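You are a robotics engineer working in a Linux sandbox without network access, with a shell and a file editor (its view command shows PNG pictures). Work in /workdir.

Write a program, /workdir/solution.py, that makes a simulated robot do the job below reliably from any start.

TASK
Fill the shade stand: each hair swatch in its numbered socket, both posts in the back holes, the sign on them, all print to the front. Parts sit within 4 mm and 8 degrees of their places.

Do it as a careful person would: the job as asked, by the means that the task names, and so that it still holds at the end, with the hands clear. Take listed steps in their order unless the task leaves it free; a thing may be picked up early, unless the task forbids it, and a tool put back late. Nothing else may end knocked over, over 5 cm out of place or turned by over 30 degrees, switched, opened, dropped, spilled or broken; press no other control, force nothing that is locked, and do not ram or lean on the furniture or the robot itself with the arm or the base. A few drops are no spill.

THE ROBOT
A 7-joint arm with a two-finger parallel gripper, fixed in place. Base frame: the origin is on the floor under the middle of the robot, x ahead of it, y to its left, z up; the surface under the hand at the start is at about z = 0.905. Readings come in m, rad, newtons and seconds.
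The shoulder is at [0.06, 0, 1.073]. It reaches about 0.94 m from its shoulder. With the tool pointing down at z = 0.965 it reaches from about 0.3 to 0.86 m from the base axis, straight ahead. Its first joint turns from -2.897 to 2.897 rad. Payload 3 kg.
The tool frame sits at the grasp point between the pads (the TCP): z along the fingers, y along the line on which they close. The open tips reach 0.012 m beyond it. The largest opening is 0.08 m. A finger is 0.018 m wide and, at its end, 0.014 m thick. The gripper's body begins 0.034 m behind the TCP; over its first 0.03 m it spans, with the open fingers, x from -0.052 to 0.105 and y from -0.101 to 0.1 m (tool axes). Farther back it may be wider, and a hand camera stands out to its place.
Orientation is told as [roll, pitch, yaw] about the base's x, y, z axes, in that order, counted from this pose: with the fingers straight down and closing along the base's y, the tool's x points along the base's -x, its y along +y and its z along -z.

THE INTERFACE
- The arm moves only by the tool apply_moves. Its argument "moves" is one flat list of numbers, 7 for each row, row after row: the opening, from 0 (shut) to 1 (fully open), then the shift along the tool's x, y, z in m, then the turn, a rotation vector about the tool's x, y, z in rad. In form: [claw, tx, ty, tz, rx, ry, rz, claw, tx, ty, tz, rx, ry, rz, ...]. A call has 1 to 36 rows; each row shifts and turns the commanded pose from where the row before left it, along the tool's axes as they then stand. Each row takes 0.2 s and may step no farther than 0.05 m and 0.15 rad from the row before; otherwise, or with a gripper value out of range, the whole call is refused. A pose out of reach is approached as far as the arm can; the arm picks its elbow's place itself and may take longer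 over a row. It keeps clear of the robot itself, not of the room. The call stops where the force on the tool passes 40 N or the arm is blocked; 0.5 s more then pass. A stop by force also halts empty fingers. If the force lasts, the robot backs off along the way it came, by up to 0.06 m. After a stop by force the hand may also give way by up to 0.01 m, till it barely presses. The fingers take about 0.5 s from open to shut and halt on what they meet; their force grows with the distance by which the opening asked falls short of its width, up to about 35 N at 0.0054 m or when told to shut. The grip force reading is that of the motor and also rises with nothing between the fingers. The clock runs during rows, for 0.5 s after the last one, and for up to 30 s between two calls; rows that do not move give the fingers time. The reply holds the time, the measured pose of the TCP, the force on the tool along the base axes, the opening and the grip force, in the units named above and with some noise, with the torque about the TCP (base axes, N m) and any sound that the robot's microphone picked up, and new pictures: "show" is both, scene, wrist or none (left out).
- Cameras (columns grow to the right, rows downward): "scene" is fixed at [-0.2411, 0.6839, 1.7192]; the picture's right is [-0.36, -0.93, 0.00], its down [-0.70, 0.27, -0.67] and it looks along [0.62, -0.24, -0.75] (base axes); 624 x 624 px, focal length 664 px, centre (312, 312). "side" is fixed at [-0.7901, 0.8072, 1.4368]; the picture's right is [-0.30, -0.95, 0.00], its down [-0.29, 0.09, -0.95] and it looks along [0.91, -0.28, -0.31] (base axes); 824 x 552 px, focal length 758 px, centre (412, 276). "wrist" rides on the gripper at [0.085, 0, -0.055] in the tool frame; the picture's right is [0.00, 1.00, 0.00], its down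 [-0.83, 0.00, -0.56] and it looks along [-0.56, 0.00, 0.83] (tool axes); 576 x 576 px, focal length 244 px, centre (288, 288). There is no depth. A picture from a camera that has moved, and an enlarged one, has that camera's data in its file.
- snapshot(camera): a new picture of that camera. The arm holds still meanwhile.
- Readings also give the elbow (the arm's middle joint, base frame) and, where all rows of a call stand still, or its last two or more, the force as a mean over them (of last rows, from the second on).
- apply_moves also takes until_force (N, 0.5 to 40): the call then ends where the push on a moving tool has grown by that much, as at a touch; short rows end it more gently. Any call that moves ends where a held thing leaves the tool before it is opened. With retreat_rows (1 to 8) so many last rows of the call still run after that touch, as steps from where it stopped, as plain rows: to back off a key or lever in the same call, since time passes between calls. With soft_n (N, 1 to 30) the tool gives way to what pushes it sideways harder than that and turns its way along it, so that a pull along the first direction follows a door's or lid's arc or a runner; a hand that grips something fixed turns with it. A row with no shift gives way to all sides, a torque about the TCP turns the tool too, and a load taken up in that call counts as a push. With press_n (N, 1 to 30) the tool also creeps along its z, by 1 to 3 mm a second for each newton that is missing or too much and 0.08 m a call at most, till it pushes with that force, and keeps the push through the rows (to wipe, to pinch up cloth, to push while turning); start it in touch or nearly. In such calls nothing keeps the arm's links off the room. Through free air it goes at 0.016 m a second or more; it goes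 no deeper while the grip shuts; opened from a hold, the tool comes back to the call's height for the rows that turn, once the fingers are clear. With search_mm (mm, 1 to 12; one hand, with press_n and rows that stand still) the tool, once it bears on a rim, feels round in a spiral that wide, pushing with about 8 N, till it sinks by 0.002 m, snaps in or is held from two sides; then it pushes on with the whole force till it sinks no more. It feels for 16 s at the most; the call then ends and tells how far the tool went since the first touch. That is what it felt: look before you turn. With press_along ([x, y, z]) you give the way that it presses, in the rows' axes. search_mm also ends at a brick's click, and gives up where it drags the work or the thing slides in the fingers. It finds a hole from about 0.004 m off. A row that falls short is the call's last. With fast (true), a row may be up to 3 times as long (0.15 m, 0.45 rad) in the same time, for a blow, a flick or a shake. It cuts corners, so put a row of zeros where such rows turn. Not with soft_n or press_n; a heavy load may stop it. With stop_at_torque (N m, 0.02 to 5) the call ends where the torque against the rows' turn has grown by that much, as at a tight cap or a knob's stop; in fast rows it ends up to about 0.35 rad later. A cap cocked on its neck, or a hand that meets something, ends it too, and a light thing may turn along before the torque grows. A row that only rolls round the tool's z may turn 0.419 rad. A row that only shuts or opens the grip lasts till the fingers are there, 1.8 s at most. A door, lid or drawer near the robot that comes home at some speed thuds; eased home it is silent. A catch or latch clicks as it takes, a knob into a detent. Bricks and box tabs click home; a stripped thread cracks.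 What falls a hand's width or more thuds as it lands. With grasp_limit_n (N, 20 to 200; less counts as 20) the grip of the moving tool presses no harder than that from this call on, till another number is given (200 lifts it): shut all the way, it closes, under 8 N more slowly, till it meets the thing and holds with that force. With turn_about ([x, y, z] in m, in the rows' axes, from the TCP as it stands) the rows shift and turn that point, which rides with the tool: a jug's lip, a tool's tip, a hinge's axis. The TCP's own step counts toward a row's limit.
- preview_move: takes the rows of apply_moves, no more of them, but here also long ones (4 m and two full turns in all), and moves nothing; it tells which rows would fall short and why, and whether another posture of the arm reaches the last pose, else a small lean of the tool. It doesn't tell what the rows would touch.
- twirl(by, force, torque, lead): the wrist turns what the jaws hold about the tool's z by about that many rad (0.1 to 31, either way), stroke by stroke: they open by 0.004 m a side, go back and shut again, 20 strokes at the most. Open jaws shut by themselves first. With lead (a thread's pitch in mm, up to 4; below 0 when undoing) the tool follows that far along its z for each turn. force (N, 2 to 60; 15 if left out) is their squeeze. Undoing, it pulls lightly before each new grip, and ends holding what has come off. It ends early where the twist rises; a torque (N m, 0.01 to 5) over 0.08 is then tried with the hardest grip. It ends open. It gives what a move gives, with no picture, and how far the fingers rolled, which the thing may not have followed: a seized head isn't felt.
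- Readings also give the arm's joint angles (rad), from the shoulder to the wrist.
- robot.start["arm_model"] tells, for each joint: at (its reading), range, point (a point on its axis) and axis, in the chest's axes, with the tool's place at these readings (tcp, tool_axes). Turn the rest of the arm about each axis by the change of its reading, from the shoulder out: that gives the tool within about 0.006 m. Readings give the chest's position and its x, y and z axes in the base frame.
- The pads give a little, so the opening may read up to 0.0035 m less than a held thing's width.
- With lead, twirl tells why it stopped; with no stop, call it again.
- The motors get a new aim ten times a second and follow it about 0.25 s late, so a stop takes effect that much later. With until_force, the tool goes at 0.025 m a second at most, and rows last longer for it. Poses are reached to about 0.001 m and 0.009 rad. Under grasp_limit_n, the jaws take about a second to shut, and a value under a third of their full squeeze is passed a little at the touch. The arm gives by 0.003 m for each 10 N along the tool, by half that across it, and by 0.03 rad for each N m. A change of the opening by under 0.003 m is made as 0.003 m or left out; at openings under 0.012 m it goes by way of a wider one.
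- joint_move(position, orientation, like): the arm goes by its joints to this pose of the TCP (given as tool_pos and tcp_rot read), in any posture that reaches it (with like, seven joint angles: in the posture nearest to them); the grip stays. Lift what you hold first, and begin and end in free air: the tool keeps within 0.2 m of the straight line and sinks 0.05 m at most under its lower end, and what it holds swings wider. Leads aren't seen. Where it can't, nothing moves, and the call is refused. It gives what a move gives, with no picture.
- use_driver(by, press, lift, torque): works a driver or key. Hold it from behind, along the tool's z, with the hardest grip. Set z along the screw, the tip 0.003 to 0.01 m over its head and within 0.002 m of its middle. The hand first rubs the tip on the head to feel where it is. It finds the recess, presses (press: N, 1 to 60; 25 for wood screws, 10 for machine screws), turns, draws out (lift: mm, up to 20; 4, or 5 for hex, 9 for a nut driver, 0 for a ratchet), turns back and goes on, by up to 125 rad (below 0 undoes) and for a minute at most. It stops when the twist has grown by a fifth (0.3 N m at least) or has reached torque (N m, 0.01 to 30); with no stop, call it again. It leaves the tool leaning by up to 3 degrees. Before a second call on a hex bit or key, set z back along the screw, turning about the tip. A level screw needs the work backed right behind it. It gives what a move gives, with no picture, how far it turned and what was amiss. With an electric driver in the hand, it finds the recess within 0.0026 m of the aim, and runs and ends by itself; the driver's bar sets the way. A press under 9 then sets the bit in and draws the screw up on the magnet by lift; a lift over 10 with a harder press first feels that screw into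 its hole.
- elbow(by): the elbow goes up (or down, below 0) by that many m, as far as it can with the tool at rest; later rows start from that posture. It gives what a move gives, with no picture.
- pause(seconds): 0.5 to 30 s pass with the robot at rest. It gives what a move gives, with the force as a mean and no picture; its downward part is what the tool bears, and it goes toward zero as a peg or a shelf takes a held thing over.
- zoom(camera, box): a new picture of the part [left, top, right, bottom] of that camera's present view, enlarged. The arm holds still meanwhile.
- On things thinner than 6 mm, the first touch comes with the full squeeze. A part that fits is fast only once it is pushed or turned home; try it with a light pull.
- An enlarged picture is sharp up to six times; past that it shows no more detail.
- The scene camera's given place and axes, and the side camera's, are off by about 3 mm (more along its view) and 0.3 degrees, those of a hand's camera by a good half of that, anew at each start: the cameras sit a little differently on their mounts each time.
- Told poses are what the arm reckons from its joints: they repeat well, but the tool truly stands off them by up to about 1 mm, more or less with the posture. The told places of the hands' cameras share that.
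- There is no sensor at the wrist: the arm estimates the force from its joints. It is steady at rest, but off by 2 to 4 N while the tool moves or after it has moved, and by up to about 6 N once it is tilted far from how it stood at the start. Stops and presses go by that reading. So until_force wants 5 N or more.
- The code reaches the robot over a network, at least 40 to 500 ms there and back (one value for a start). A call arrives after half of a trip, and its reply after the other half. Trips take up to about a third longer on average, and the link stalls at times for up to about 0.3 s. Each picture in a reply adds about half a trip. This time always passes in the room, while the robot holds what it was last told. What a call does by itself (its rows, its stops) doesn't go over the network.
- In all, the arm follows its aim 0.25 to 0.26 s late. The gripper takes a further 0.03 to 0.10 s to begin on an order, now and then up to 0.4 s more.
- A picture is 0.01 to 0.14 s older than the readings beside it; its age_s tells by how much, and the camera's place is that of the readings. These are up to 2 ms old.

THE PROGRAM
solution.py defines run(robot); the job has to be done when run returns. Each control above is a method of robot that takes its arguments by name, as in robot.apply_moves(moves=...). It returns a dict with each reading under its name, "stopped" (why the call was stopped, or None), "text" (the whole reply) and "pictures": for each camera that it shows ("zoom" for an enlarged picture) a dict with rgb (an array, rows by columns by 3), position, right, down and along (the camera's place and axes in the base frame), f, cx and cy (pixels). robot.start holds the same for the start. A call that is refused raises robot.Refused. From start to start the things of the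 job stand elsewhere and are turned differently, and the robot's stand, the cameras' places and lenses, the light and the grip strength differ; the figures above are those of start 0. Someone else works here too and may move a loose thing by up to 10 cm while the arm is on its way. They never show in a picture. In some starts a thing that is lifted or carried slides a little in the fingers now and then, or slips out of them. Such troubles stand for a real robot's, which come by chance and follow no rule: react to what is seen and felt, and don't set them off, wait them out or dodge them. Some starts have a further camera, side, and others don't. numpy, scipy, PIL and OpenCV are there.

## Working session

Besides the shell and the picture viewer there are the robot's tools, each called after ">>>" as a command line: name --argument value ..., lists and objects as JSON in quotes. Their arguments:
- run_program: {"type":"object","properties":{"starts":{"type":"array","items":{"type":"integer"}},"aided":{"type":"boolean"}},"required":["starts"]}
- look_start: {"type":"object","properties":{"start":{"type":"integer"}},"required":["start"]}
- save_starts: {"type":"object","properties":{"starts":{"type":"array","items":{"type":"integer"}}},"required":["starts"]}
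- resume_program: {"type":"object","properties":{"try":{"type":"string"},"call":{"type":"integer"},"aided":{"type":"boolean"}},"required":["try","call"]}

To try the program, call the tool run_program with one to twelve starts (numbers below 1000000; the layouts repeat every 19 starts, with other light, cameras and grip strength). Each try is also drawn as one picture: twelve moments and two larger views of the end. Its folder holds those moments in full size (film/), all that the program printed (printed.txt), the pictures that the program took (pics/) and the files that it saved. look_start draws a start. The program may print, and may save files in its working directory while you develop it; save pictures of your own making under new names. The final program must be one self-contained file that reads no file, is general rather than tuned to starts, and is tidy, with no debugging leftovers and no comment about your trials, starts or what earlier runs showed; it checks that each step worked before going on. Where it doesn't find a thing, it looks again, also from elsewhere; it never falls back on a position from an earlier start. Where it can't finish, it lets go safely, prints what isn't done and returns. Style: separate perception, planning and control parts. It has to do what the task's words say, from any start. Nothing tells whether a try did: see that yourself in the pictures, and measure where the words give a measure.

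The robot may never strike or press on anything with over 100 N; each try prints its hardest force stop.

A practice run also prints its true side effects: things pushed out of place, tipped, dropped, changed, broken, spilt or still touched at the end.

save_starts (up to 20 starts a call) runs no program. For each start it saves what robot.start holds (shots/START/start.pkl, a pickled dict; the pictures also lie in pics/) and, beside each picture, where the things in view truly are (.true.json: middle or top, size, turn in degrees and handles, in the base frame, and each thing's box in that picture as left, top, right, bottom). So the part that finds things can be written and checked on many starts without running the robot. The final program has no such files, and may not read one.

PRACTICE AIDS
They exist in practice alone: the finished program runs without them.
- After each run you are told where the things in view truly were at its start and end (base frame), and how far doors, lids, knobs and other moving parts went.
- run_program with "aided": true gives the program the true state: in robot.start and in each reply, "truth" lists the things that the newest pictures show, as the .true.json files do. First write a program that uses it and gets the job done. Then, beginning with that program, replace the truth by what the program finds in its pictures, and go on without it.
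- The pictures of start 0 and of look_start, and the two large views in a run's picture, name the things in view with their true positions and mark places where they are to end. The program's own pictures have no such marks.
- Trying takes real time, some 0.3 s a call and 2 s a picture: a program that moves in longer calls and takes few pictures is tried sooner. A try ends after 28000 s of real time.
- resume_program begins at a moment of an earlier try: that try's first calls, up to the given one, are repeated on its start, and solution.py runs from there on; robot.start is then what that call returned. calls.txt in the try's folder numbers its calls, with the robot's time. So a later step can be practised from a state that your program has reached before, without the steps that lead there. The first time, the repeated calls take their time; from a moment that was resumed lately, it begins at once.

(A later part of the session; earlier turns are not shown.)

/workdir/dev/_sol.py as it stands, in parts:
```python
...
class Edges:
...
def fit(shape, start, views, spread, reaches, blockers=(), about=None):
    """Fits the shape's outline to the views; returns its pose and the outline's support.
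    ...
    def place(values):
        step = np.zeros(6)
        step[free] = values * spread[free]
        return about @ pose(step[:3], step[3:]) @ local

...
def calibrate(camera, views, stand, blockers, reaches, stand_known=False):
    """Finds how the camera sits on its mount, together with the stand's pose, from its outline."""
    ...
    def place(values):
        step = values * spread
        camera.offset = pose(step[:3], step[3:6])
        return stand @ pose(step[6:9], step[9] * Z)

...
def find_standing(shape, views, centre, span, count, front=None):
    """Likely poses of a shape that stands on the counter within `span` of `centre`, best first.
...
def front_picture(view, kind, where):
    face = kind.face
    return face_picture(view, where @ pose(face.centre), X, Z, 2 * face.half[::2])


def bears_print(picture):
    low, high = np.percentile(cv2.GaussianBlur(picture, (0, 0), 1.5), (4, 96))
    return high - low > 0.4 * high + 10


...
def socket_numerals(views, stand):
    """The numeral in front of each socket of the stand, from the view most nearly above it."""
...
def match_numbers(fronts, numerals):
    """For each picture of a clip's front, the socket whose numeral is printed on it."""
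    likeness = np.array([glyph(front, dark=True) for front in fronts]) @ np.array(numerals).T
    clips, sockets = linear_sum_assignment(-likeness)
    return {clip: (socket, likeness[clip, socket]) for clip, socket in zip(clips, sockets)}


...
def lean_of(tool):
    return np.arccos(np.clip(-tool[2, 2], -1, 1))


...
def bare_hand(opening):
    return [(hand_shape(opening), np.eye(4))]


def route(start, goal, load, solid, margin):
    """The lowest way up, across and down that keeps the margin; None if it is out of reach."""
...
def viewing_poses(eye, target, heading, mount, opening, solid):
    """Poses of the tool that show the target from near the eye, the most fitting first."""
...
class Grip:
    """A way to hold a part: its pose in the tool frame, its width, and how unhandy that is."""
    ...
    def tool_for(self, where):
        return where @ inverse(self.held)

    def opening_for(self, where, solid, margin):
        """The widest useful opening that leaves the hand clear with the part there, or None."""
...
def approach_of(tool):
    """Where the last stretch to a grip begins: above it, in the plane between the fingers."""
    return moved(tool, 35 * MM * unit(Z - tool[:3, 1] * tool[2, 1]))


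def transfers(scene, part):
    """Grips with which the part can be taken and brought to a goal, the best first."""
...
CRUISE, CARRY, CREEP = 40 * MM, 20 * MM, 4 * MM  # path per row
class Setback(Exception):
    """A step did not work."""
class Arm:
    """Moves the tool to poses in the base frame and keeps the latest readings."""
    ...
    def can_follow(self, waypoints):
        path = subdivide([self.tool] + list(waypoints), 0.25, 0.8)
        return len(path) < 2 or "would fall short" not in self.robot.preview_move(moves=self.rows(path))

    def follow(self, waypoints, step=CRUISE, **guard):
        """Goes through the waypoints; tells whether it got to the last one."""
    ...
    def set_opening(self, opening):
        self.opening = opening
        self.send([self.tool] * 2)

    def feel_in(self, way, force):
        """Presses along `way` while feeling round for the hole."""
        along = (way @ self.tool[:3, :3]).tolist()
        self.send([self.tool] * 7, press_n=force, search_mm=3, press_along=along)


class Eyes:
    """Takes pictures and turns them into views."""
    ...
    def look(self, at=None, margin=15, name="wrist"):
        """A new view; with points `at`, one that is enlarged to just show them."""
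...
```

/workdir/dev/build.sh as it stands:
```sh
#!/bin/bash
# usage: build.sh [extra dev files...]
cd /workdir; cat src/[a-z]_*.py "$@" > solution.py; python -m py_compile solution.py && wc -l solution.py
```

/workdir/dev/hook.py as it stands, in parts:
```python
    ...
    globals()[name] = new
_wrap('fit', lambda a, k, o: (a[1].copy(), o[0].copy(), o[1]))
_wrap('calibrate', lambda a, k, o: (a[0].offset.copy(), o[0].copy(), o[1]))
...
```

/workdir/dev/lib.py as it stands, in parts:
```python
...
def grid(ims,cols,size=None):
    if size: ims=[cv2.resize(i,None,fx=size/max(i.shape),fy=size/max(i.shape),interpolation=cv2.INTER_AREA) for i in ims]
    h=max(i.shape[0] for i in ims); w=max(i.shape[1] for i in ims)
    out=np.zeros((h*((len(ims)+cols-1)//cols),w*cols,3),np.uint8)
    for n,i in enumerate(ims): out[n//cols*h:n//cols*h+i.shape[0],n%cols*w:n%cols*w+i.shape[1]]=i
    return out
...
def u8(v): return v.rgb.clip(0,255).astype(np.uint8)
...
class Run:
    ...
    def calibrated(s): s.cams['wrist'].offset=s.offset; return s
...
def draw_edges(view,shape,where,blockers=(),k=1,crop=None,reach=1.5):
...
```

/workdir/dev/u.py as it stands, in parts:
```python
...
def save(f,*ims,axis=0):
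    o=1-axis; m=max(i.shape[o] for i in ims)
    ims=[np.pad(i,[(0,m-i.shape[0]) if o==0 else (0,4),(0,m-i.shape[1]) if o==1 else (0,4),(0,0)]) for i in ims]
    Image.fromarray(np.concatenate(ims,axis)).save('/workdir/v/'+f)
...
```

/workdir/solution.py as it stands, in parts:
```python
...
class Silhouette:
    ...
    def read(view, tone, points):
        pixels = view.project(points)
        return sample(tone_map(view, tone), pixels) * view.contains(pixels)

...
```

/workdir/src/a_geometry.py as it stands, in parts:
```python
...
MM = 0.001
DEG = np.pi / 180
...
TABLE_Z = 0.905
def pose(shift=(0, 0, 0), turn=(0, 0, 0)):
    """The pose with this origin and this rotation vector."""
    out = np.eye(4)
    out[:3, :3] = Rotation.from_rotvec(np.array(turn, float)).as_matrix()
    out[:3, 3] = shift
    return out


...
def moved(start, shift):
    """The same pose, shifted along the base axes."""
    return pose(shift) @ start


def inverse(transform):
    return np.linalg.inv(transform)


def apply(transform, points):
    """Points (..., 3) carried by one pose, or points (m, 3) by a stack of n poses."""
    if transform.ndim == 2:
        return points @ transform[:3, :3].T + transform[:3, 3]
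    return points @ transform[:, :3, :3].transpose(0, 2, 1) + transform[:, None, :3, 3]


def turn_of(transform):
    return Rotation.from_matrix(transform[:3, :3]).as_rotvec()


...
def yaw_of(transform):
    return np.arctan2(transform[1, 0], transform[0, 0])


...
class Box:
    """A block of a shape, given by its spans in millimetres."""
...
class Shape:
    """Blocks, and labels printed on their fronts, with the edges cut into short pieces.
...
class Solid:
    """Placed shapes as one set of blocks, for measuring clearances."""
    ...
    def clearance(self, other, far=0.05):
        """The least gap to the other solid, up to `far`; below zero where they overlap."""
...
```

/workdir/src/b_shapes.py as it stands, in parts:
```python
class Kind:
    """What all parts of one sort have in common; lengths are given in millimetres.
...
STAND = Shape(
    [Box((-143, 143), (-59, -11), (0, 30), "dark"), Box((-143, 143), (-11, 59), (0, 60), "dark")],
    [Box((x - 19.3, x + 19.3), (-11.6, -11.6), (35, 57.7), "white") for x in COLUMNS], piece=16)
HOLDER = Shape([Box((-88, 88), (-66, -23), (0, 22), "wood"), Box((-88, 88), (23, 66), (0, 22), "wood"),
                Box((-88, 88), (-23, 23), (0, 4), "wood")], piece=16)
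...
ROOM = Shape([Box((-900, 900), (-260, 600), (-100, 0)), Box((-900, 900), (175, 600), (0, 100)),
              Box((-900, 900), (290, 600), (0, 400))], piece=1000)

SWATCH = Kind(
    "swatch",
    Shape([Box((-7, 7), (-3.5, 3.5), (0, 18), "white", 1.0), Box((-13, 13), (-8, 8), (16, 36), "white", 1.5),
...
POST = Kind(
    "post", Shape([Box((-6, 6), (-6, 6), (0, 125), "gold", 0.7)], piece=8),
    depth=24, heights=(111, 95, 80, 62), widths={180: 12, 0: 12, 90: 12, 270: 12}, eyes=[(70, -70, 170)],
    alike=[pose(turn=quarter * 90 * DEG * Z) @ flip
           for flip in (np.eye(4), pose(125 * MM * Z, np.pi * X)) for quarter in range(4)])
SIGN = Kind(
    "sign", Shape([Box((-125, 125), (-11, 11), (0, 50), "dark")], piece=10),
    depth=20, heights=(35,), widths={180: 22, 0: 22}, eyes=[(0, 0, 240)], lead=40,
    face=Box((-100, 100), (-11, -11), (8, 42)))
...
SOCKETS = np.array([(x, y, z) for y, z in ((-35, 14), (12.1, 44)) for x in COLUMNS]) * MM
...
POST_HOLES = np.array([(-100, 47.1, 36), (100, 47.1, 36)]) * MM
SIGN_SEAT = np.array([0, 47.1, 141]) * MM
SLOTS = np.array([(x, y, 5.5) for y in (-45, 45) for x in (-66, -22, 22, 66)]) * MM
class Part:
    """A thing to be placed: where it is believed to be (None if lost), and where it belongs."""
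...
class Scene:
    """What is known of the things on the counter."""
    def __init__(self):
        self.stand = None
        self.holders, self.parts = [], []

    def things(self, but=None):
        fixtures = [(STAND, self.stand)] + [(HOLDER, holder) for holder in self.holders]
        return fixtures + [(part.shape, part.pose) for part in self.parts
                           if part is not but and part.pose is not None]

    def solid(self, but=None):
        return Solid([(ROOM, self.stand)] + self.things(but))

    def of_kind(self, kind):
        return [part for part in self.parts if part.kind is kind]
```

```bash
cd /workdir; python - <<'EOF'
p='src/b_shapes.py'; s=open(p).read()
s=s.replace('''
SWATCH = Kind(''','''UNSEEN = Shape([Box((-900, 900), (-260, 600), (0, 135))], piece=1000)

SWATCH = Kind(''')
s=s.replace('''        self.holders, self.parts = [], []
''','''        self.holders, self.parts = [], []
        self.surveyed = False
''').replace('''        return Solid([(ROOM, self.stand)] + self.things(but))
''','''        room = [ROOM] if self.surveyed else [ROOM, UNSEEN]
        return Solid([(shape, self.stand) for shape in room] + self.things(but))

    def has_room_for(self, shape, where, but=None):
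        return Solid([(shape, where)]).clearance(Solid(self.things(but))) > -4 * MM
''')
open(p,'w').write(s)
EOF
cat > src/n_scout.py <<'EOF'
class Scout:
    """Carries the hand's camera about and keeps the scene up to date."""

    def __init__(self, arm, eyes, scene):
        self.arm, self.eyes, self.scene = arm, eyes, scene

    def go(self, goal, margin=20 * MM):
        """Takes the empty hand to the pose, over everything; tells whether that was possible."""
        hand = bare_hand(max(self.arm.opening, self.arm.width))
        way = route(self.arm.tool, goal, hand, self.scene.solid(), margin)
        if not way or not self.arm.can_follow(way):
            return False
        if not self.arm.follow(way):
            raise Setback("the empty hand was stopped on its way")
        return True

    def view(self, where, eye, heading, shape=None, margin=15, target=(0, 0, 0)):
        """A view from about `eye`, given with the heading in the frame `where`, filled by the shape."""
        target = apply(where, np.array(target) * MM if shape is None else shape.centre)
        options = viewing_poses(apply(where, np.array(eye) * MM), target, yaw_of(where) + heading * DEG,
                                self.eyes.mount, self.arm.opening, self.scene.solid())
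        if not any(self.go(tool) for tool in itertools.islice(options, 12)):
            raise Setback("no place to look from is in reach")
        return self.eyes.look(shape and apply(where, shape.corners), margin)

    def sweep(self, width, forward):
        return [self.view(self.scene.stand, (x, -forward, 370), 90, target=(x, -forward, 0))
                for x in (-width, 0, width)]

    def survey(self):
        """Finds the stand, the holders and all parts, and gives each part its place."""
        scene = self.scene
        numerals = self.find_stand()
        fronts = {}
        for width, forward in ((250, 110), (380, 60), (150, 170)):
            views = self.sweep(width, forward)
            for guess in find_standing(HOLDER, views, scene.stand[:3, 3], 0.7, 6, yaw_of(scene.stand)):
                if len(fronts) < len(SOCKETS) and scene.has_room_for(HOLDER, guess):
                    fronts.update(self.read_holder(guess))
            if not scene.of_kind(SIGN):
                self.find_sign(views, scene.stand, 0.6)
            if len(fronts) == len(SOCKETS) and scene.of_kind(SIGN):
                break
        scene.surveyed = True
        swatches = list(fronts)
        for index, (socket, likeness) in match_numbers(list(fronts.values()), numerals).items():
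            swatches[index].name = f"swatch {socket + 1}"
            swatches[index].place = scene.stand @ pose(SOCKETS[socket])
            swatches[index].order = socket
        posts = sorted(scene.of_kind(POST), key=lambda post: (inverse(scene.stand) @ post.pose)[0, 3])
        for post, hole, side in zip(posts, POST_HOLES, ("left", "right")):
            post.name, post.place, post.order = f"{side} post", scene.stand @ pose(hole), 20
        for sign in scene.of_kind(SIGN):
            sign.place, sign.order = scene.stand @ pose(SIGN_SEAT), 30
        scene.parts.sort(key=lambda part: part.order)

    def find_stand(self):
        """Finds the stand and calibrates the hand's camera on it; returns the sockets' numerals."""
        scene, views = self.scene, [self.eyes.first["scene"], self.eyes.first["wrist"]]
        home = self.arm.tool
        for swing in (0, 30, -25):
            if swing:
                self.arm.follow([pose(turn=swing * DEG * Z) @ home])
                views = [self.eyes.look(name=name) for name in self.eyes.cameras]
            for scene.stand in find_standing(STAND, views, TABLE_Z * Z, 0.9, 2):
                above = self.view(scene.stand, (0, -110, 370), 90, STAND, 60)
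                scene.stand, share = fit(STAND, scene.stand, [above], (15, 15, 0, 0, 0, 3), (16, 10, 5, 3))
                if share < 0.3:
                    continue
                close = [self.view(scene.stand, eye, heading, STAND) for eye, heading in (
                    ((-80, -70, 260), 90), ((80, -70, 260), 90), ((0, -170, 250), 90), ((150, -20, 235), 180),
                    ((30, -10, 235), 180), ((50, 50, 260), 225))]
                scene.stand, share = calibrate(self.eyes.cameras["wrist"], close, scene.stand, [], (6, 4, 2, 1, 1))
                if share > 0.6:
                    return socket_numerals(close[:2], scene.stand)
        raise Setback("the stand was not found")

    def measure_holder(self, guess):
        """The holder's exact pose, or None, and the views that show it."""
        views = [self.view(guess, eye, 90, HOLDER, 25) for eye in ((0, -60, 290), (0, -170, 232))]
        for reaches in ((12, 8, 4, 2), (3, 1)):
            filling = [(SWATCH.shape, guess @ pose(slot)) for slot in SLOTS]
            guess, share = fit(HOLDER, guess, views, (10, 10, 0, 0, 0, 5), reaches, filling)
        return guess if share > 0.65 else None, views

    def read_holder(self, guess):
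        """Enters a holder and what stands in it; returns the print on the front of each swatch."""
        holder, views = self.measure_holder(guess)
        if holder is None:
            return {}
        self.scene.holders.append(holder)
        fronts = {}
        for slot in SLOTS:
            for kind, enough in ((SWATCH, 0.5), (POST, 0.75)):
                where, share = fit(kind.shape, holder @ pose(slot), views, (1, 1, 0.5, 0.5, 0.5, 1), (2, 1),
                                   [(HOLDER, holder)])
                if share > enough:
                    part = Part(kind, where)
                    self.scene.parts.append(part)
                    if kind is SWATCH:
                        fronts[part] = self.read_front(part, views[1])
                    break
        return fronts

    def read_front(self, part, view=None):
        """The print on the part; if its supposed front is blank, its pose is turned round."""
        for _ in range(2):
            view = view or self.view(part.pose, (0, -150, 230), 90, part.shape)
            picture, view = front_picture(view, part.kind, part.pose), None
            if bears_print(picture):
                break
            part.pose = part.pose @ pose(turn=np.pi * Z)
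        return picture

    def find_sign(self, views, near, span):
        scene = self.scene
        centre = np.r_[near[:2, 3], scene.stand[2, 3]]
        for guess in find_standing(SIGN.shape, views, centre, span, 4, yaw_of(scene.stand)):
            sign = Part(SIGN, guess)
            if scene.has_room_for(SIGN.shape, guess) and self.confirm(sign, 10):
                self.read_front(sign)
                scene.parts.append(sign)
                return

    def confirm(self, part, doubt=3):
        """Looks closely where the part should stand, and corrects its pose if it does."""
        eye = part.kind.eyes[0] / MM + part.shape.centre / MM
        heading = 90 if part.kind is SIGN else 180
        view = self.view(part.pose, eye, heading, part.shape)
        reaches = [doubt * 1.3, doubt * 0.7, 2, 1]
        where, share = fit(part.shape, part.pose, [view], (doubt, doubt, 0.3, 0.5, 0.5, doubt), reaches,
                           self.scene.things(but=part))
        if share > 0.55:
            part.pose = part.last_seen = where
        return share > 0.55

    def search(self, part):
        around = pose(np.r_[part.last_seen[:2, 3], self.scene.stand[2, 3]], yaw_of(self.scene.stand) * Z)
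        for eye in ((0, -20, 300), (-110, -90, 260), (110, -90, 260), (0, 70, 280)):
            self.view(around, eye, 90)
        raise Setback("not found")


EOF
cat > src/p_job.py <<'EOF'
class Job:
    """Takes the parts one by one to their places."""

    def __init__(self, robot):
        self.arm = Arm(robot)
        self.eyes = Eyes(robot, self.arm)
        self.scene = Scene()
        self.scout = Scout(self.arm, self.eyes, self.scene)

    def run(self):
        self.scout.survey()
        self.arm.opening = 36 * MM
        for part in self.scene.parts:
            try:
                self.bring(part)
            except Setback as setback:
                print(f"{part.name}: {setback}")
                self.arm.set_opening(36 * MM)
                self.arm.follow([moved(self.arm.tool, 60 * MM * Z)])
                try:
                    self.scout.search(part)
                except Setback:
                    pass
        self.scout.view(self.scene.stand, (0, -200, 330), 90)
        print("not placed:", [part.name for part in self.scene.parts if not part.placed])

    def bring(self, part):
        if not self.scout.confirm(part):
            raise Setback("it is not where it was")
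        for grip, opening, goal, way in itertools.islice(transfers(self.scene, part), 10):
            self.arm.opening = opening
            take = grip.tool_for(part.pose)
            if self.scout.go(approach_of(take), 8 * MM):
                break
        else:
            raise Setback("no way to move it was found")
        grip = self.take(part, grip)
        self.carry(part, [way[0]], CARRY / 2)
        self.measure_in_hand(part, grip)
        above = moved(grip.tool_for(goal.pose), (goal.depth + 10 * MM) * Z)
        self.carry(part, way[1:-1], CARRY)
        self.measure_in_hand(part, grip)
        above = moved(grip.tool_for(goal.pose), (goal.depth + 10 * MM) * Z)
        self.carry(part, [above], CARRY / 2)
        self.insert(part, grip, goal)
        self.arm.set_opening(grip.opening_for(goal.pose, self.scene.solid(but=part), MM) or grip.width + 5 * MM)
        part.pose, part.placed = goal.pose, goal.final
        self.arm.follow([approach_of(self.arm.tool)], CARRY / 2)

    def take(self, part, grip):
        arm, take = self.arm, grip.tool_for(part.pose)
        if not arm.follow([take], 5 * MM, until_force=9):
            raise Setback("the fingers met something on their way down")
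        arm.follow([take], CREEP)
        arm.set_opening(0)
        if not -4 * MM < arm.width - grip.width < 2 * MM:
            raise Setback("the fingers did not close on it")
        held = inverse(arm.tool) @ part.pose
        part.pose = None
        return Grip(moved(held, (grip.held - held)[1, 3] * Y), grip.width, grip.cost)

    def carry(self, part, waypoints, step):
        arrived = self.arm.follow(waypoints, step)
        self.check_hold(part)
        if not arrived:
            raise Setback("the hand was stopped while carrying it")

    def check_hold(self, part):
        part.last_seen = self.arm.tool
        if self.arm.width < 5 * MM:
            raise Setback("it slipped out of the fingers")

    def measure_in_hand(self, part, grip):
        tool = self.arm.tool
        expected = tool @ grip.held
        corners = part.shape.corners[:16]
        view = self.eyes.look(apply(expected, corners), 25)
        where, share = fit(part.shape, expected, [view], (3, 0.7, 3, 0.7, 5, 0.7), (6, 4, 2, 1),
                           self.scene.things(but=part), about=tool)
        if share > 0.5:
            grip.held = inverse(tool) @ where

    def insert(self, part, grip, goal):
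        arm = self.arm
        for attempt in range(3):
            self.measure_in_hand(part, grip)
            put = grip.tool_for(goal.pose)
            for height in (5, 2):
                arm.follow([moved(put, (goal.depth + height * MM) * Z)], CREEP / 2)
            arm.follow([moved(put, (goal.depth + 0.5 * MM) * Z), moved(put, -3 * MM * Z)], CREEP / 2, until_force=15)
            self.check_hold(part)
            if arm.tool[2, 3] - put[2, 3] > 3 * MM:
                arm.feel_in(-Z, 14)
                self.check_hold(part)
            self.measure_in_hand(part, grip)
            if (arm.tool @ grip.held)[2, 3] - goal.pose[2, 3] < 4 * MM:
                return
            self.carry(part, [moved(arm.tool, Z * (put[2, 3] + goal.depth + 10 * MM - arm.tool[2, 3]))], CREEP)
        raise Setback("it would not go in")


def run(robot):
    Job(robot).run()
EOF
cat > dev/tl.py <<'EOF'
"""timeline of a run: tl.py RUN [from to]"""
from lib import *
def main():
    R=Run(sys.argv[1]); a,b=(int(x) for x in sys.argv[2:4]) if len(sys.argv)>2 else (0,10**6); st=R.stand if R.stand is not None else np.eye(4)
    for i,(name,kw,r) in enumerate(R.log):
        if not a<=i<=b: continue
        for n in r['notes']:
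            if n[0]=='fit':
                D=inverse(n[2][0])@n[2][1]; print('      fit',n[1],(D[:3,3]/MM).round(1),(turn_of(D)/DEG).round(1),round(n[2][2],2),'at',(apply(inverse(st),n[2][1][:3,3])/MM).round(1))
            elif n[0]!='calibrate': print('     ',n)
        if name=='preview_move':
            if 'would fall short' in r: print(i,'preview',r['text'][:110])
            continue
        who='/'.join(w for w in r['who'] if w not in('send','follow','look','<genexpr>','<listcomp>','bring'))
        if 'tool_pos' in r and name!='zoom':
            T=R.tool(i); ex={k:v for k,v in kw.items() if k not in('moves','press_along')}
            print(i,who,len(kw.get('moves',[]))//7,ex or '',(apply(inverse(st),T[:3,3])/MM).round(1),f"lean {lean_of(T)/DEG:.0f} w {r['width']*1000:.1f} F {np.linalg.norm(r['contact_force']):.0f}",(r['stopped'] or '')[:100])
        else: print(i,who,name)
if __name__=='__main__': main()
EOF
dev/build.sh dev/hook.py
```

```text
1244 solution.py
```

>>> run_program --starts '[6]' --aided true

```text
start 6: the program ran to its end; ended at 655 s after 380 calls; force stops 0; side effects: none; picture: runs/008_start6/film.png
truly, at the start (base frame, m): black hair swatch middle [0.602, 0.052, 0.952], turned -16.0 degrees; brown hair swatch middle [0.138, 0.451, 0.952], turned -37.0 degrees; red hair swatch middle [0.584, 0.15, 0.952], turned -16.0 degrees; orange hair swatch middle [0.158, 0.549, 0.952], turned -37.0 degrees; gold hair swatch middle [0.068, 0.505, 0.952], turned -37.0 degrees; cream hair swatch middle [0.559, 0.064, 0.952], turned -16.0 degrees; grey hair swatch middle [0.193, 0.523, 0.952], turned -37.0 degrees; pink hair swatch middle [0.644, 0.04, 0.952], turned -16.0 degrees; purple hair swatch middle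 [0.173, 0.425, 0.952], turned -37.0 degrees; blue hair swatch middle [0.517, 0.076, 0.952], turned -16.0 degrees; teal hair swatch middle [0.626, 0.138, 0.952], turned -16.0 degrees; green hair swatch middle [0.103, 0.478, 0.952], turned -37.0 degrees; gold sign post middle [0.123, 0.576, 0.972], turned -37.0 degrees; gold sign post middle [0.668, 0.126, 0.972], turned -16.0 degrees; black shade sign middle [0.345, 0.224, 0.93], turned -34.0 degrees; wooden swatch holder middle [0.593, 0.101, 0.916], turned -16.0 degrees
truly, at the end (base frame, m): black hair swatch middle [0.303, 0.396, 0.96], turned -45.0 degrees; brown hair swatch middle [0.336, 0.364, 0.96], turned -45.0 degrees; red hair swatch middle [0.368, 0.331, 0.96], turned -45.0 degrees; orange hair swatch middle [0.4, 0.298, 0.96], turned -45.0 degrees; gold hair swatch middle [0.432, 0.265, 0.96], turned -45.0 degrees; cream hair swatch middle [0.465, 0.233, 0.96], turned -45.0 degrees; grey hair swatch middle [0.337, 0.429, 0.99], turned -48.0 degrees; pink hair swatch middle [0.369, 0.396, 0.99], turned -48.0 degrees; purple hair swatch middle [0.401, 0.364, 0.99], turned -45.0 degrees; blue hair swatch middle [0.434, 0.331, 0.99], turned -45.0 degrees; teal hair swatch middle [0.466, 0.298, 0.99], turned -46.0 degrees; green hair swatch middle [0.498, 0.265, 0.99], turned -45.0 degrees; gold sign post middle [0.372, 0.443, 1.003], turned -45.0 degrees; gold sign post middle [0.513, 0.301, 1.003], turned -45.0 degrees; black shade sign middle [0.345, 0.224, 0.93], turned -34.0 degrees; black shade stand middle [0.409, 0.339, 0.935], turned -45.0 degrees
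swatch 6: it would not go in
sign: no way to move it was found
not placed: ['swatch 6', 'sign']
cpu 29.0 calls 382
```

```bash
cd /workdir/dev; python tl.py 008_start6 50 105; cat > ins.py <<'EOF'
"""insertion summary"""
from lib import *
for d in sys.argv[1:]:
    R=Run(d); st=R.stand; print(d)
    for i,(name,kw,r) in enumerate(R.log):
        if name=='apply_moves' and 'insert' in r['who'] and ('until_force' in kw or 'press_n' in kw):
            p=apply(inverse(st),R.tool(i)[:3,3])/MM
            fits=[n for l in R.log[i-5:i+1] for n in l[2]['notes'] if n[0]=='fit']
            e=''
            if 'until_force' in kw:
                j=max(j for j in range(i) if R.log[j][0]=='zoom'); n=[n for l in R.log[j+1:j+2] for n in l[2]['notes'] if n[0]=='fit']
                if n:
                    held=inverse(R.tool(j))@n[0][2][1]; e=' '.join(str((apply(inverse(st),(R.tool(k)@held)[:3,3])/MM).round(1)) for k in (i-1,i))+f' sup {n[0][2][2]:.2f}'
            print(i,'search' if 'press_n' in kw else 'push',p.round(1),e,f"lean {lean_of(R.tool(i))/DEG:.0f}",(r['stopped'] or '')[:18] if 'until_force' in kw else [(k,v) for k,v in r.items() if isinstance(v,str) and k!='text'])
EOF
python ins.py 008_start6
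```

```text
50 confirm/view/go 14  [ 315.4 -147.9  153.8] lean 0 w 36.1 F 2 
51 confirm/view zoom
      fit confirm [0.1 0.2 0. ] [ 0.1 -0.  -0.3] 1.0 at [338.3 -67.1   5.6]
53 go 4  [339.6 -67.3 110.4] lean 0 w 36.1 F 2 
54 take 7 {'until_force': 9} [338.5 -67.1  75.5] lean 0 w 36.1 F 2 
55 take 1  [338.5 -66.9  75.7] lean 0 w 36.1 F 2 
56 take/set_opening 1  [338.4 -66.8  75.8] lean 0 w 10.1 F 2 
57 carry 10  [337.9 -67.9 171.6] lean 0 w 10.1 F 2 
58 measure_in_hand zoom
      fit measure_in_hand [ 0.9 -0.4  0.8] [-0.9 -0.9  0.5] 0.75 at [338.6 -67.5 102.3]
59 carry 24  [-114.9  -36.1  169.7] lean 0 w 10.1 F 2 
60 measure_in_hand zoom
      fit measure_in_hand [-0.5  0.5 -0.8] [ 0.2 -1.3 -0.3] 0.96 at [-114.4  -35.9   99.5]
61 carry 6  [-112.3  -35.4  109.4] lean 2 w 10.1 F 3 
62 insert/measure_in_hand zoom
      fit measure_in_hand [-0.5  0.3  0.1] [0.4 2.1 0.2] 0.74 at [-114.8  -34.6   39.3]
63 insert 3  [-114.3  -35.6  106. ] lean 1 w 10.1 F 2 
64 insert 2  [-115.3  -35.2  102. ] lean 1 w 10.1 F 2 
65 insert 11 {'until_force': 15} [-114.7  -35.2   85.3] lean 0 w 10.1 F 7 
66 insert/measure_in_hand zoom
      fit measure_in_hand [-1.4 -0.3 -0. ] [ 0.1  2.2 -0.3] 0.85 at [-116.4  -35.2   15.2]
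67 set_opening 1  [-114.7  -35.2   85.3] lean 0 w 36.1 F 3 
68  4  [-114.7  -35.8  116.6] lean 0 w 36.1 F 4 
70 confirm/view/go 9  [-322.  -180.9  153.4] lean 0 w 36.1 F 1 
71 confirm/view zoom
      fit confirm [0.3 0.1 0. ] [ 0.1 -0.1 -0.6] 1.0 at [-270.6 -112.     5.7]
73 go 4  [-268.9 -112.1  110.7] lean 0 w 36.1 F 3 
74 take 8 {'until_force': 9} [-270.6 -112.2   75.6] lean 0 w 36.1 F 3 
75 take 1  [-270.5 -112.1   75.7] lean 0 w 36.1 F 2 
76 take/set_opening 1  [-270.5 -112.1   75.7] lean 0 w 10.1 F 2 
77 carry 11  [-270.3 -112.6  179.2] lean 0 w 10.1 F 1 
78 measure_in_hand zoom
      fit measure_in_hand [-0.7 -0.2  2.4] [-0.8  0.7 -0.2] 0.76 at [-270.6 -112.8  111.6]
79 carry 12  [-69.9 -34.7 180.4] lean 0 w 10.1 F 3 
80 measure_in_hand zoom
      fit measure_in_hand [ 1.2 -0.7 -0.9] [-0.6 -0.9 -0.1] 0.76 at [-69.  -35.8 111.9]
81 carry 8  [-69.3 -35.9 107.8] lean 2 w 10.1 F 1 
82 insert/measure_in_hand zoom
      fit measure_in_hand [-0.5  0.2  0.6] [ 0.4 -0.1 -0. ] 1.0 at [-69.8 -34.7  39.9]
83 insert 3  [-68.1 -34.8 103.5] lean 1 w 10.1 F 2 
84 insert 2  [-69.  -35.6 100.1] lean 1 w 10.1 F 2 
85 insert 11 {'until_force': 15} [-68.2 -35.1  83.5] lean 1 w 10.1 F 9 
86 insert/measure_in_hand zoom
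      fit measure_in_hand [-1.  -0.1 -0.4] [-0.1  1.  -0.1] 0.95 at [-69.1 -34.7  15.2]
87 set_opening 1  [-68.2 -35.3  83.5] lean 1 w 36.1 F 2 
88  4  [-68.2 -35.7 113.9] lean 1 w 36.1 F 1 
90 confirm/view/go 9  [233.3 -92.6 152.2] lean 0 w 36.1 F 1 
91 confirm/view zoom
      fit confirm [ 0.5 -0.4  0. ] [ 0.1 -0.2  0. ] 1.0 at [256.5 -10.    5.6]
93 go 24  [257.4 -10.  110.5] lean 1 w 36.1 F 1 
94 take 7 {'until_force': 9} [256.2 -10.5  75.7] lean 0 w 36.1 F 2 
95 take 1  [257.   -9.8  75.6] lean 0 w 36.1 F 1 
96 take/set_opening 1  [257.  -10.1  75.8] lean 0 w 10.1 F 2 
97 carry 8  [256.9 -10.2 147.6] lean 0 w 10.1 F 2 
98 measure_in_hand zoom
      fit measure_in_hand [-1.  -0.4  1.9] [-0.5  0.1  0.3] 1.0 at [255.8 -11.   79.3]
99 carry 16  [-23.9 -35.4 147.5] lean 0 w 10.1 F 2 
100 measure_in_hand zoom
      fit measure_in_hand [-0.1  0.6 -1.9] [ 0.4  0.3 -0. ] 1.0 at [-25.  -35.1  77.3]
101 carry 4  [-21.  -36.2 110. ] lean 0 w 10.1 F 3 
102 insert/measure_in_hand zoom
      fit measure_in_hand [0.1 0.2 0.4] [-0. -0.  0.] 1.0 at [-22.1 -35.6  40.2]
103 insert 3  [-22.5 -34.8 105.1] lean 0 w 10.1 F 1 
104 insert 2  [-21.8 -35.7 101.8] lean 0 w 10.1 F 2 
105 insert 11 {'until_force': 15} [-22.4 -35.4  85.4] lean 0 w 10.1 F 10 
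008_start6
65 push [-114.7  -35.2   85.3] [-115.5  -34.3   31.9] [-115.   -34.9   15.2] sup 0.74 lean 0 
85 push [-68.2 -35.1  83.5] [-69.3 -35.8  32.2] [-68.2 -34.6  15.6] sup 1.00 lean 1 
105 push [-22.4 -35.4  85.4] [-22.6 -35.4  32. ] [-23.6 -34.7  15.6] sup 1.00 lean 0 
125 push [ 21.9 -34.9  84.5] [ 22.6 -35.2  32.1] [ 23.4 -34.6  15.3] sup 1.00 lean 19 
145 push [ 69.5 -35.6 102. ] [ 69.  -34.6  32.1] [ 69.3 -35.3  28.4] sup 1.00 lean 0 stopped in row 6: 
146 search [ 68.2 -35.5  87.1]  lean 1 []
166 push [109.5 -34.8  98.6] [116.1 -35.2  31.4] [114.2 -34.5  30.4] sup 0.77 lean 10 stopped in row 6: 
167 search [108.9 -35.9  98.2]  lean 10 []
173 push [112.3 -35.7  98.7] [115.3 -35.3  31.8] [114.3 -35.5  31.7] sup 1.00 lean 10 stopped in row 5: 
174 search [110.4 -35.2  98.2]  lean 10 []
180 push [112.9 -34.8  98.6] [114.7 -34.9  31.9] [114.4 -35.4  31.9] sup 1.00 lean 10 stopped in row 6: 
181 search [111.7 -36.   98.3]  lean 10 []
214 push [-126.7   12.   121.4] [-114.8   12.7   61.4] [-117.2   12.1   47.5] sup 0.67 lean 11 
215 search [-118.1   10.5  114.3]  lean 12 [('stopped', 'stopped in row 6: it sank and bears again, or is held from two sides; the commanded pose is now the measured one'), ('stopped in row 6', 'it sank and bears again, or is held from two sides; the commanded pose is now the measured one')]
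235 push [-67.8  12.9 117.2] [-69.5  11.2  62.4] [-69.5  12.1  44.3] sup 0.74 lean 44 
255 push [-23.9  11.8 113.6] [-23.   12.2  61.9] [-22.8  12.   45.8] sup 1.00 lean 1 
275 push [ 24.4  11.2 114.7] [22.5 13.  62.3] [22.7 11.4 45.4] sup 1.00 lean 1 
295 push [ 68.1  11.5 126.9] [68.5 12.  61.9] [69.  11.5 58.5] sup 1.00 lean 1 stopped in row 8: 
296 search [ 69.2   8.4 113.7]  lean 2 []
316 push [114.5  12.1 127.8] [114.9  12.   61.2] [115.   12.   59.3] sup 1.00 lean 0 stopped in row 6: 
317 search [114.5  10.6 114.2]  lean 2 [('stopped', 'stopped in row 6: it sank and bears again, or is held from two sides; the commanded pose is now the measured one'), ('stopped in row 6', 'it sank and bears again, or is held from two sides; the commanded pose is now the measured one')]
337 push [ 95.9  46.1 146.4] [99.6 47.2 61.3] [100.5  47.4  35.5] sup 0.92 lean 1 
357 push [-101.1   46.9  146.8] [-100.3   46.5   61.3] [-100.    47.9   36.3] sup 0.85 lean 0 
```

```bash
cd /workdir/dev; python tl.py 008_start6 150 186 | grep -v "^[0-9]* insert [23] "; python tl.py 008_start6 200 238| grep -v "^[0-9]* insert [23] "; cat > shots.py <<'EOF'
"""shots.py RUN i j k ... : pictures with the fit that followed"""
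from lib import *
R=Run(sys.argv[1]).calibrated(); ims=[]
for i in map(int,sys.argv[2:]):
    v=R.view(i); fits=[n for n in R.log[i+1][2]['notes'] if n[0]=='fit']; im=u8(v)
    if fits:
        W=fits[-1][2][1]; sh=fits[-1][2][3] if len(fits[-1][2])>3 else 'swatch'
        im=draw_edges(v,dict(swatch=SWATCH.shape,post=POST.shape,sign=SIGN.shape,holder=HOLDER,stand=STAND)[sh],W)
    cv2.putText(im,str(i),(5,25),0,0.8,(255,255,0),2); ims.append(im)
save('a.png',grid(ims,3 if len(ims)<=6 else 4,576 if len(ims)<=6 else 440))
EOF
sed -i "s/_wrap('fit', lambda a, k, o: (a\[1\].copy(), o\[0\].copy(), o\[1\]))/_wrap('fit', lambda a, k, o: (a[1].copy(), o[0].copy(), o[1], {id(SWATCH.shape):'swatch',id(POST.shape):'post',id(SIGN.shape):'sign',id(HOLDER):'holder',id(STAND):'stand'}.get(id(a[0]))))/" hook.py; python shots.py 008_start6 159 163 168 211 216 232
```

```text
151 confirm/view/go 17  [ 276.5 -169.9  152.8] lean 0 w 29.4 F 1 
152 confirm/view zoom
      fit confirm [0.  0.4 0.2] [ 0.3 -0.2  0. ] 1.0 at [299.7 -88.3   6. ]
154 go 24  [301.2 -88.  111.8] lean 0 w 35.6 F 3 
155 take 8 {'until_force': 9} [299.3 -89.2  75.3] lean 0 w 35.6 F 3 
156 take 1  [300.4 -88.9  76.1] lean 0 w 35.6 F 3 
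157 take/set_opening 1  [300.1 -88.9  76.1] lean 1 w 10.1 F 2 
158 carry 10  [299.4 -88.7 172.1] lean 1 w 10.1 F 3 
159 measure_in_hand zoom
      fit measure_in_hand [0.2 0.2 1.4] [ 0.7 -1.9  0.3] 0.74 at [298.7 -88.  103.4]
160 carry 10  [115.3 -33.8 171.9] lean 0 w 10.1 F 2 
161 measure_in_hand zoom
      fit measure_in_hand [-7.   0.2 -0.6] [-0.3 12.8 -0.7] 0.67 at [107.8 -33.4 102.4]
162 carry 7  [109.4 -35.6 109.5] lean 11 w 10.1 F 3 
163 insert/measure_in_hand zoom
      fit measure_in_hand [-0.4  0.3  1.5] [ 0.2 -1.4  0.1] 0.77 at [115.3 -35.5  41.4]
164 insert 4  [110.2 -35.2 103.7] lean 10 w 10.1 F 4 
166 insert 11 {'until_force': 15} [109.5 -34.8  98.6] lean 10 w 10.1 F 4 stopped in row 6: the force on the tool changed by as much as was asked; the commanded pose now lies
167 insert/feel_in 6 {'press_n': 14, 'search_mm': 3} [108.9 -35.9  98.2] lean 10 w 10.1 F 9 
168 insert/measure_in_hand zoom
      fit measure_in_hand [ 0.  0. -0.] [ 0. -0.  0.] 0.0 at [113.8 -36.   30. ]
169 insert/carry 3  [108.3 -36.7 104.2] lean 10 w 10.1 F 3 
170 insert/measure_in_hand zoom
      fit measure_in_hand [-2.2 -0.   1.3] [ 0.1 -0.1  0.1] 1.0 at [110.4 -36.5  37.2]
173 insert 11 {'until_force': 15} [112.3 -35.7  98.7] lean 10 w 10.1 F 2 stopped in row 5: the force on the tool changed by as much as was asked; the commanded pose now lies
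174 insert/feel_in 6 {'press_n': 14, 'search_mm': 3} [110.4 -35.2  98.2] lean 10 w 10.1 F 10 
175 insert/measure_in_hand zoom
      fit measure_in_hand [-0. -0.  0.] [-0. -0. -0.] 0.0 at [112.4 -35.4  31.2]
176 insert/carry 3  [110.8 -34.9 102.9] lean 10 w 10.1 F 1 
177 insert/measure_in_hand zoom
      fit measure_in_hand [-0.3 -0.7  0.3] [-0.2 -0.1 -0.1] 1.0 at [112.3 -35.8  36.2]
180 insert 11 {'until_force': 15} [112.9 -34.8  98.6] lean 10 w 10.1 F 2 stopped in row 6: the force on the tool changed by as much as was asked; the commanded pose now lies
181 insert/feel_in 6 {'press_n': 14, 'search_mm': 3} [111.7 -36.   98.3] lean 10 w 10.1 F 8 
182 insert/measure_in_hand zoom
      fit measure_in_hand [-0.5  0.7 -0.8] [0.3 0.1 0.1] 1.0 at [113.3 -35.4  30.8]
183 insert/carry 3  [111.6 -37.2 102.6] lean 10 w 10.1 F 3 
184 set_opening 1  [111.7 -37.3 102.5] lean 10 w 36.1 F 3 
185  2  [111.3 -37.2 162.8] lean 10 w 36.1 F 3 
200 confirm/view zoom
      fit confirm [0.5 0.1 0.2] [ 0.3 -0.3 -1. ] 1.0 at [-282.3  -22.8    5.9]
202 go 4  [-282.2  -24.3  110.8] lean 0 w 36.1 F 2 
203 take 7 {'until_force': 9} [-282.3  -22.6   75.8] lean 0 w 36.1 F 2 
204 take 1  [-282.4  -22.7   75.9] lean 0 w 36.1 F 2 
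205 take/set_opening 1  [-282.7  -23.    76.1] lean 0 w 10.1 F 2 
206 carry 8  [-282.1  -23.2  148.1] lean 0 w 10.1 F 3 
207 measure_in_hand zoom
      fit measure_in_hand [ 9.6  1.  18.3] [-0.8  4.9 -0.1] 0.68 at [-272.8  -20.9   96.1]
208 carry 10  [-114.8   12.3  148.2] lean 0 w 10.1 F 2 
209 measure_in_hand zoom
      fit measure_in_hand [ -9.2  -1.8 -18.1] [-0.1 -3.   0.2] 0.73 at [-116.2   11.6   79.1]
210 carry 1  [-116.7   12.4  139.7] lean 2 w 10.1 F 1 
211 insert/measure_in_hand zoom
      fit measure_in_hand [-3.8 -0.3 -5.3] [0.  9.3 1.3] 0.67 at [-119.2   12.5   65.3]
212 insert 5  [-124.9   11.8  138.6] lean 12 w 10.1 F 3 
214 insert 11 {'until_force': 15} [-126.7   12.   121.4] lean 11 w 10.1 F 12 
215 insert/feel_in 6 {'press_n': 14, 'search_mm': 3} [-118.1   10.5  114.3] lean 12 w 10.4 F 1 stopped in row 6: it sank and bears again, or is held from two sides; the commanded pose is now the 
216 insert/measure_in_hand zoom
      fit measure_in_hand [-8.9 -0.2  5.6] [-0.4  2.8 -0.7] 0.95 at [-117.4   12.7   46.1]
217 set_opening 1  [-118.2   10.5  114.3] lean 12 w 36.4 F 1 
218  4  [-118.9    8.8  149.5] lean 12 w 36.4 F 2 
220 confirm/view/go 16  [ 352.7 -127.9  153.3] lean 0 w 36.4 F 2 
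221 confirm/view zoom
      fit confirm [0.  0.4 0.2] [ 0.2  0.  -0.1] 0.94 at [376.8 -45.6   6.3]
223 go 6  [378.5 -44.5 114.5] lean 44 w 36.4 F 4 
224 take 8 {'until_force': 9} [379.  -43.8  79.4] lean 45 w 36.4 F 3 
225 take 1  [379.1 -44.2  79.3] lean 45 w 36.4 F 3 
226 take/set_opening 1  [379.1 -44.3  79. ] lean 45 w 10.4 F 3 
227 carry 12  [379.1 -44.9 191.1] lean 45 w 10.4 F 5 
228 measure_in_hand zoom
      fit measure_in_hand [-3.5  0.1 -0.2] [ 0.3  2.4 -0.9] 0.93 at [373.5 -48.4 118.2]
229 carry 24  [-66.3  11.3 191.2] lean 45 w 10.4 F 3 
230 measure_in_hand zoom
      fit measure_in_hand [3.4 0.5 0.1] [ 0.8 -1.4  0.4] 0.79 at [-69.3  12.  118.3]
231 carry 5  [-66.7  12.  142.6] lean 44 w 10.4 F 2 
232 insert/measure_in_hand zoom
      fit measure_in_hand [0.1 0.  0.1] [0.3 0.3 2.8] 0.74 at [-68.1  11.6  69.7]
235 insert 12 {'until_force': 15} [-67.8  12.9 117.2] lean 44 w 10.4 F 11 
236 insert/measure_in_hand zoom
      fit measure_in_hand [ 1.7 -0.3 -0.9] [-0.2 -2.5  0.8] 0.75 at [-67.8  11.8  43.4]
237 set_opening 1  [-67.7  12.9 117.1] lean 44 w 36.4 F 4 
238  4  [-67.5  12.8 148.8] lean 44 w 36.4 F 3 
```

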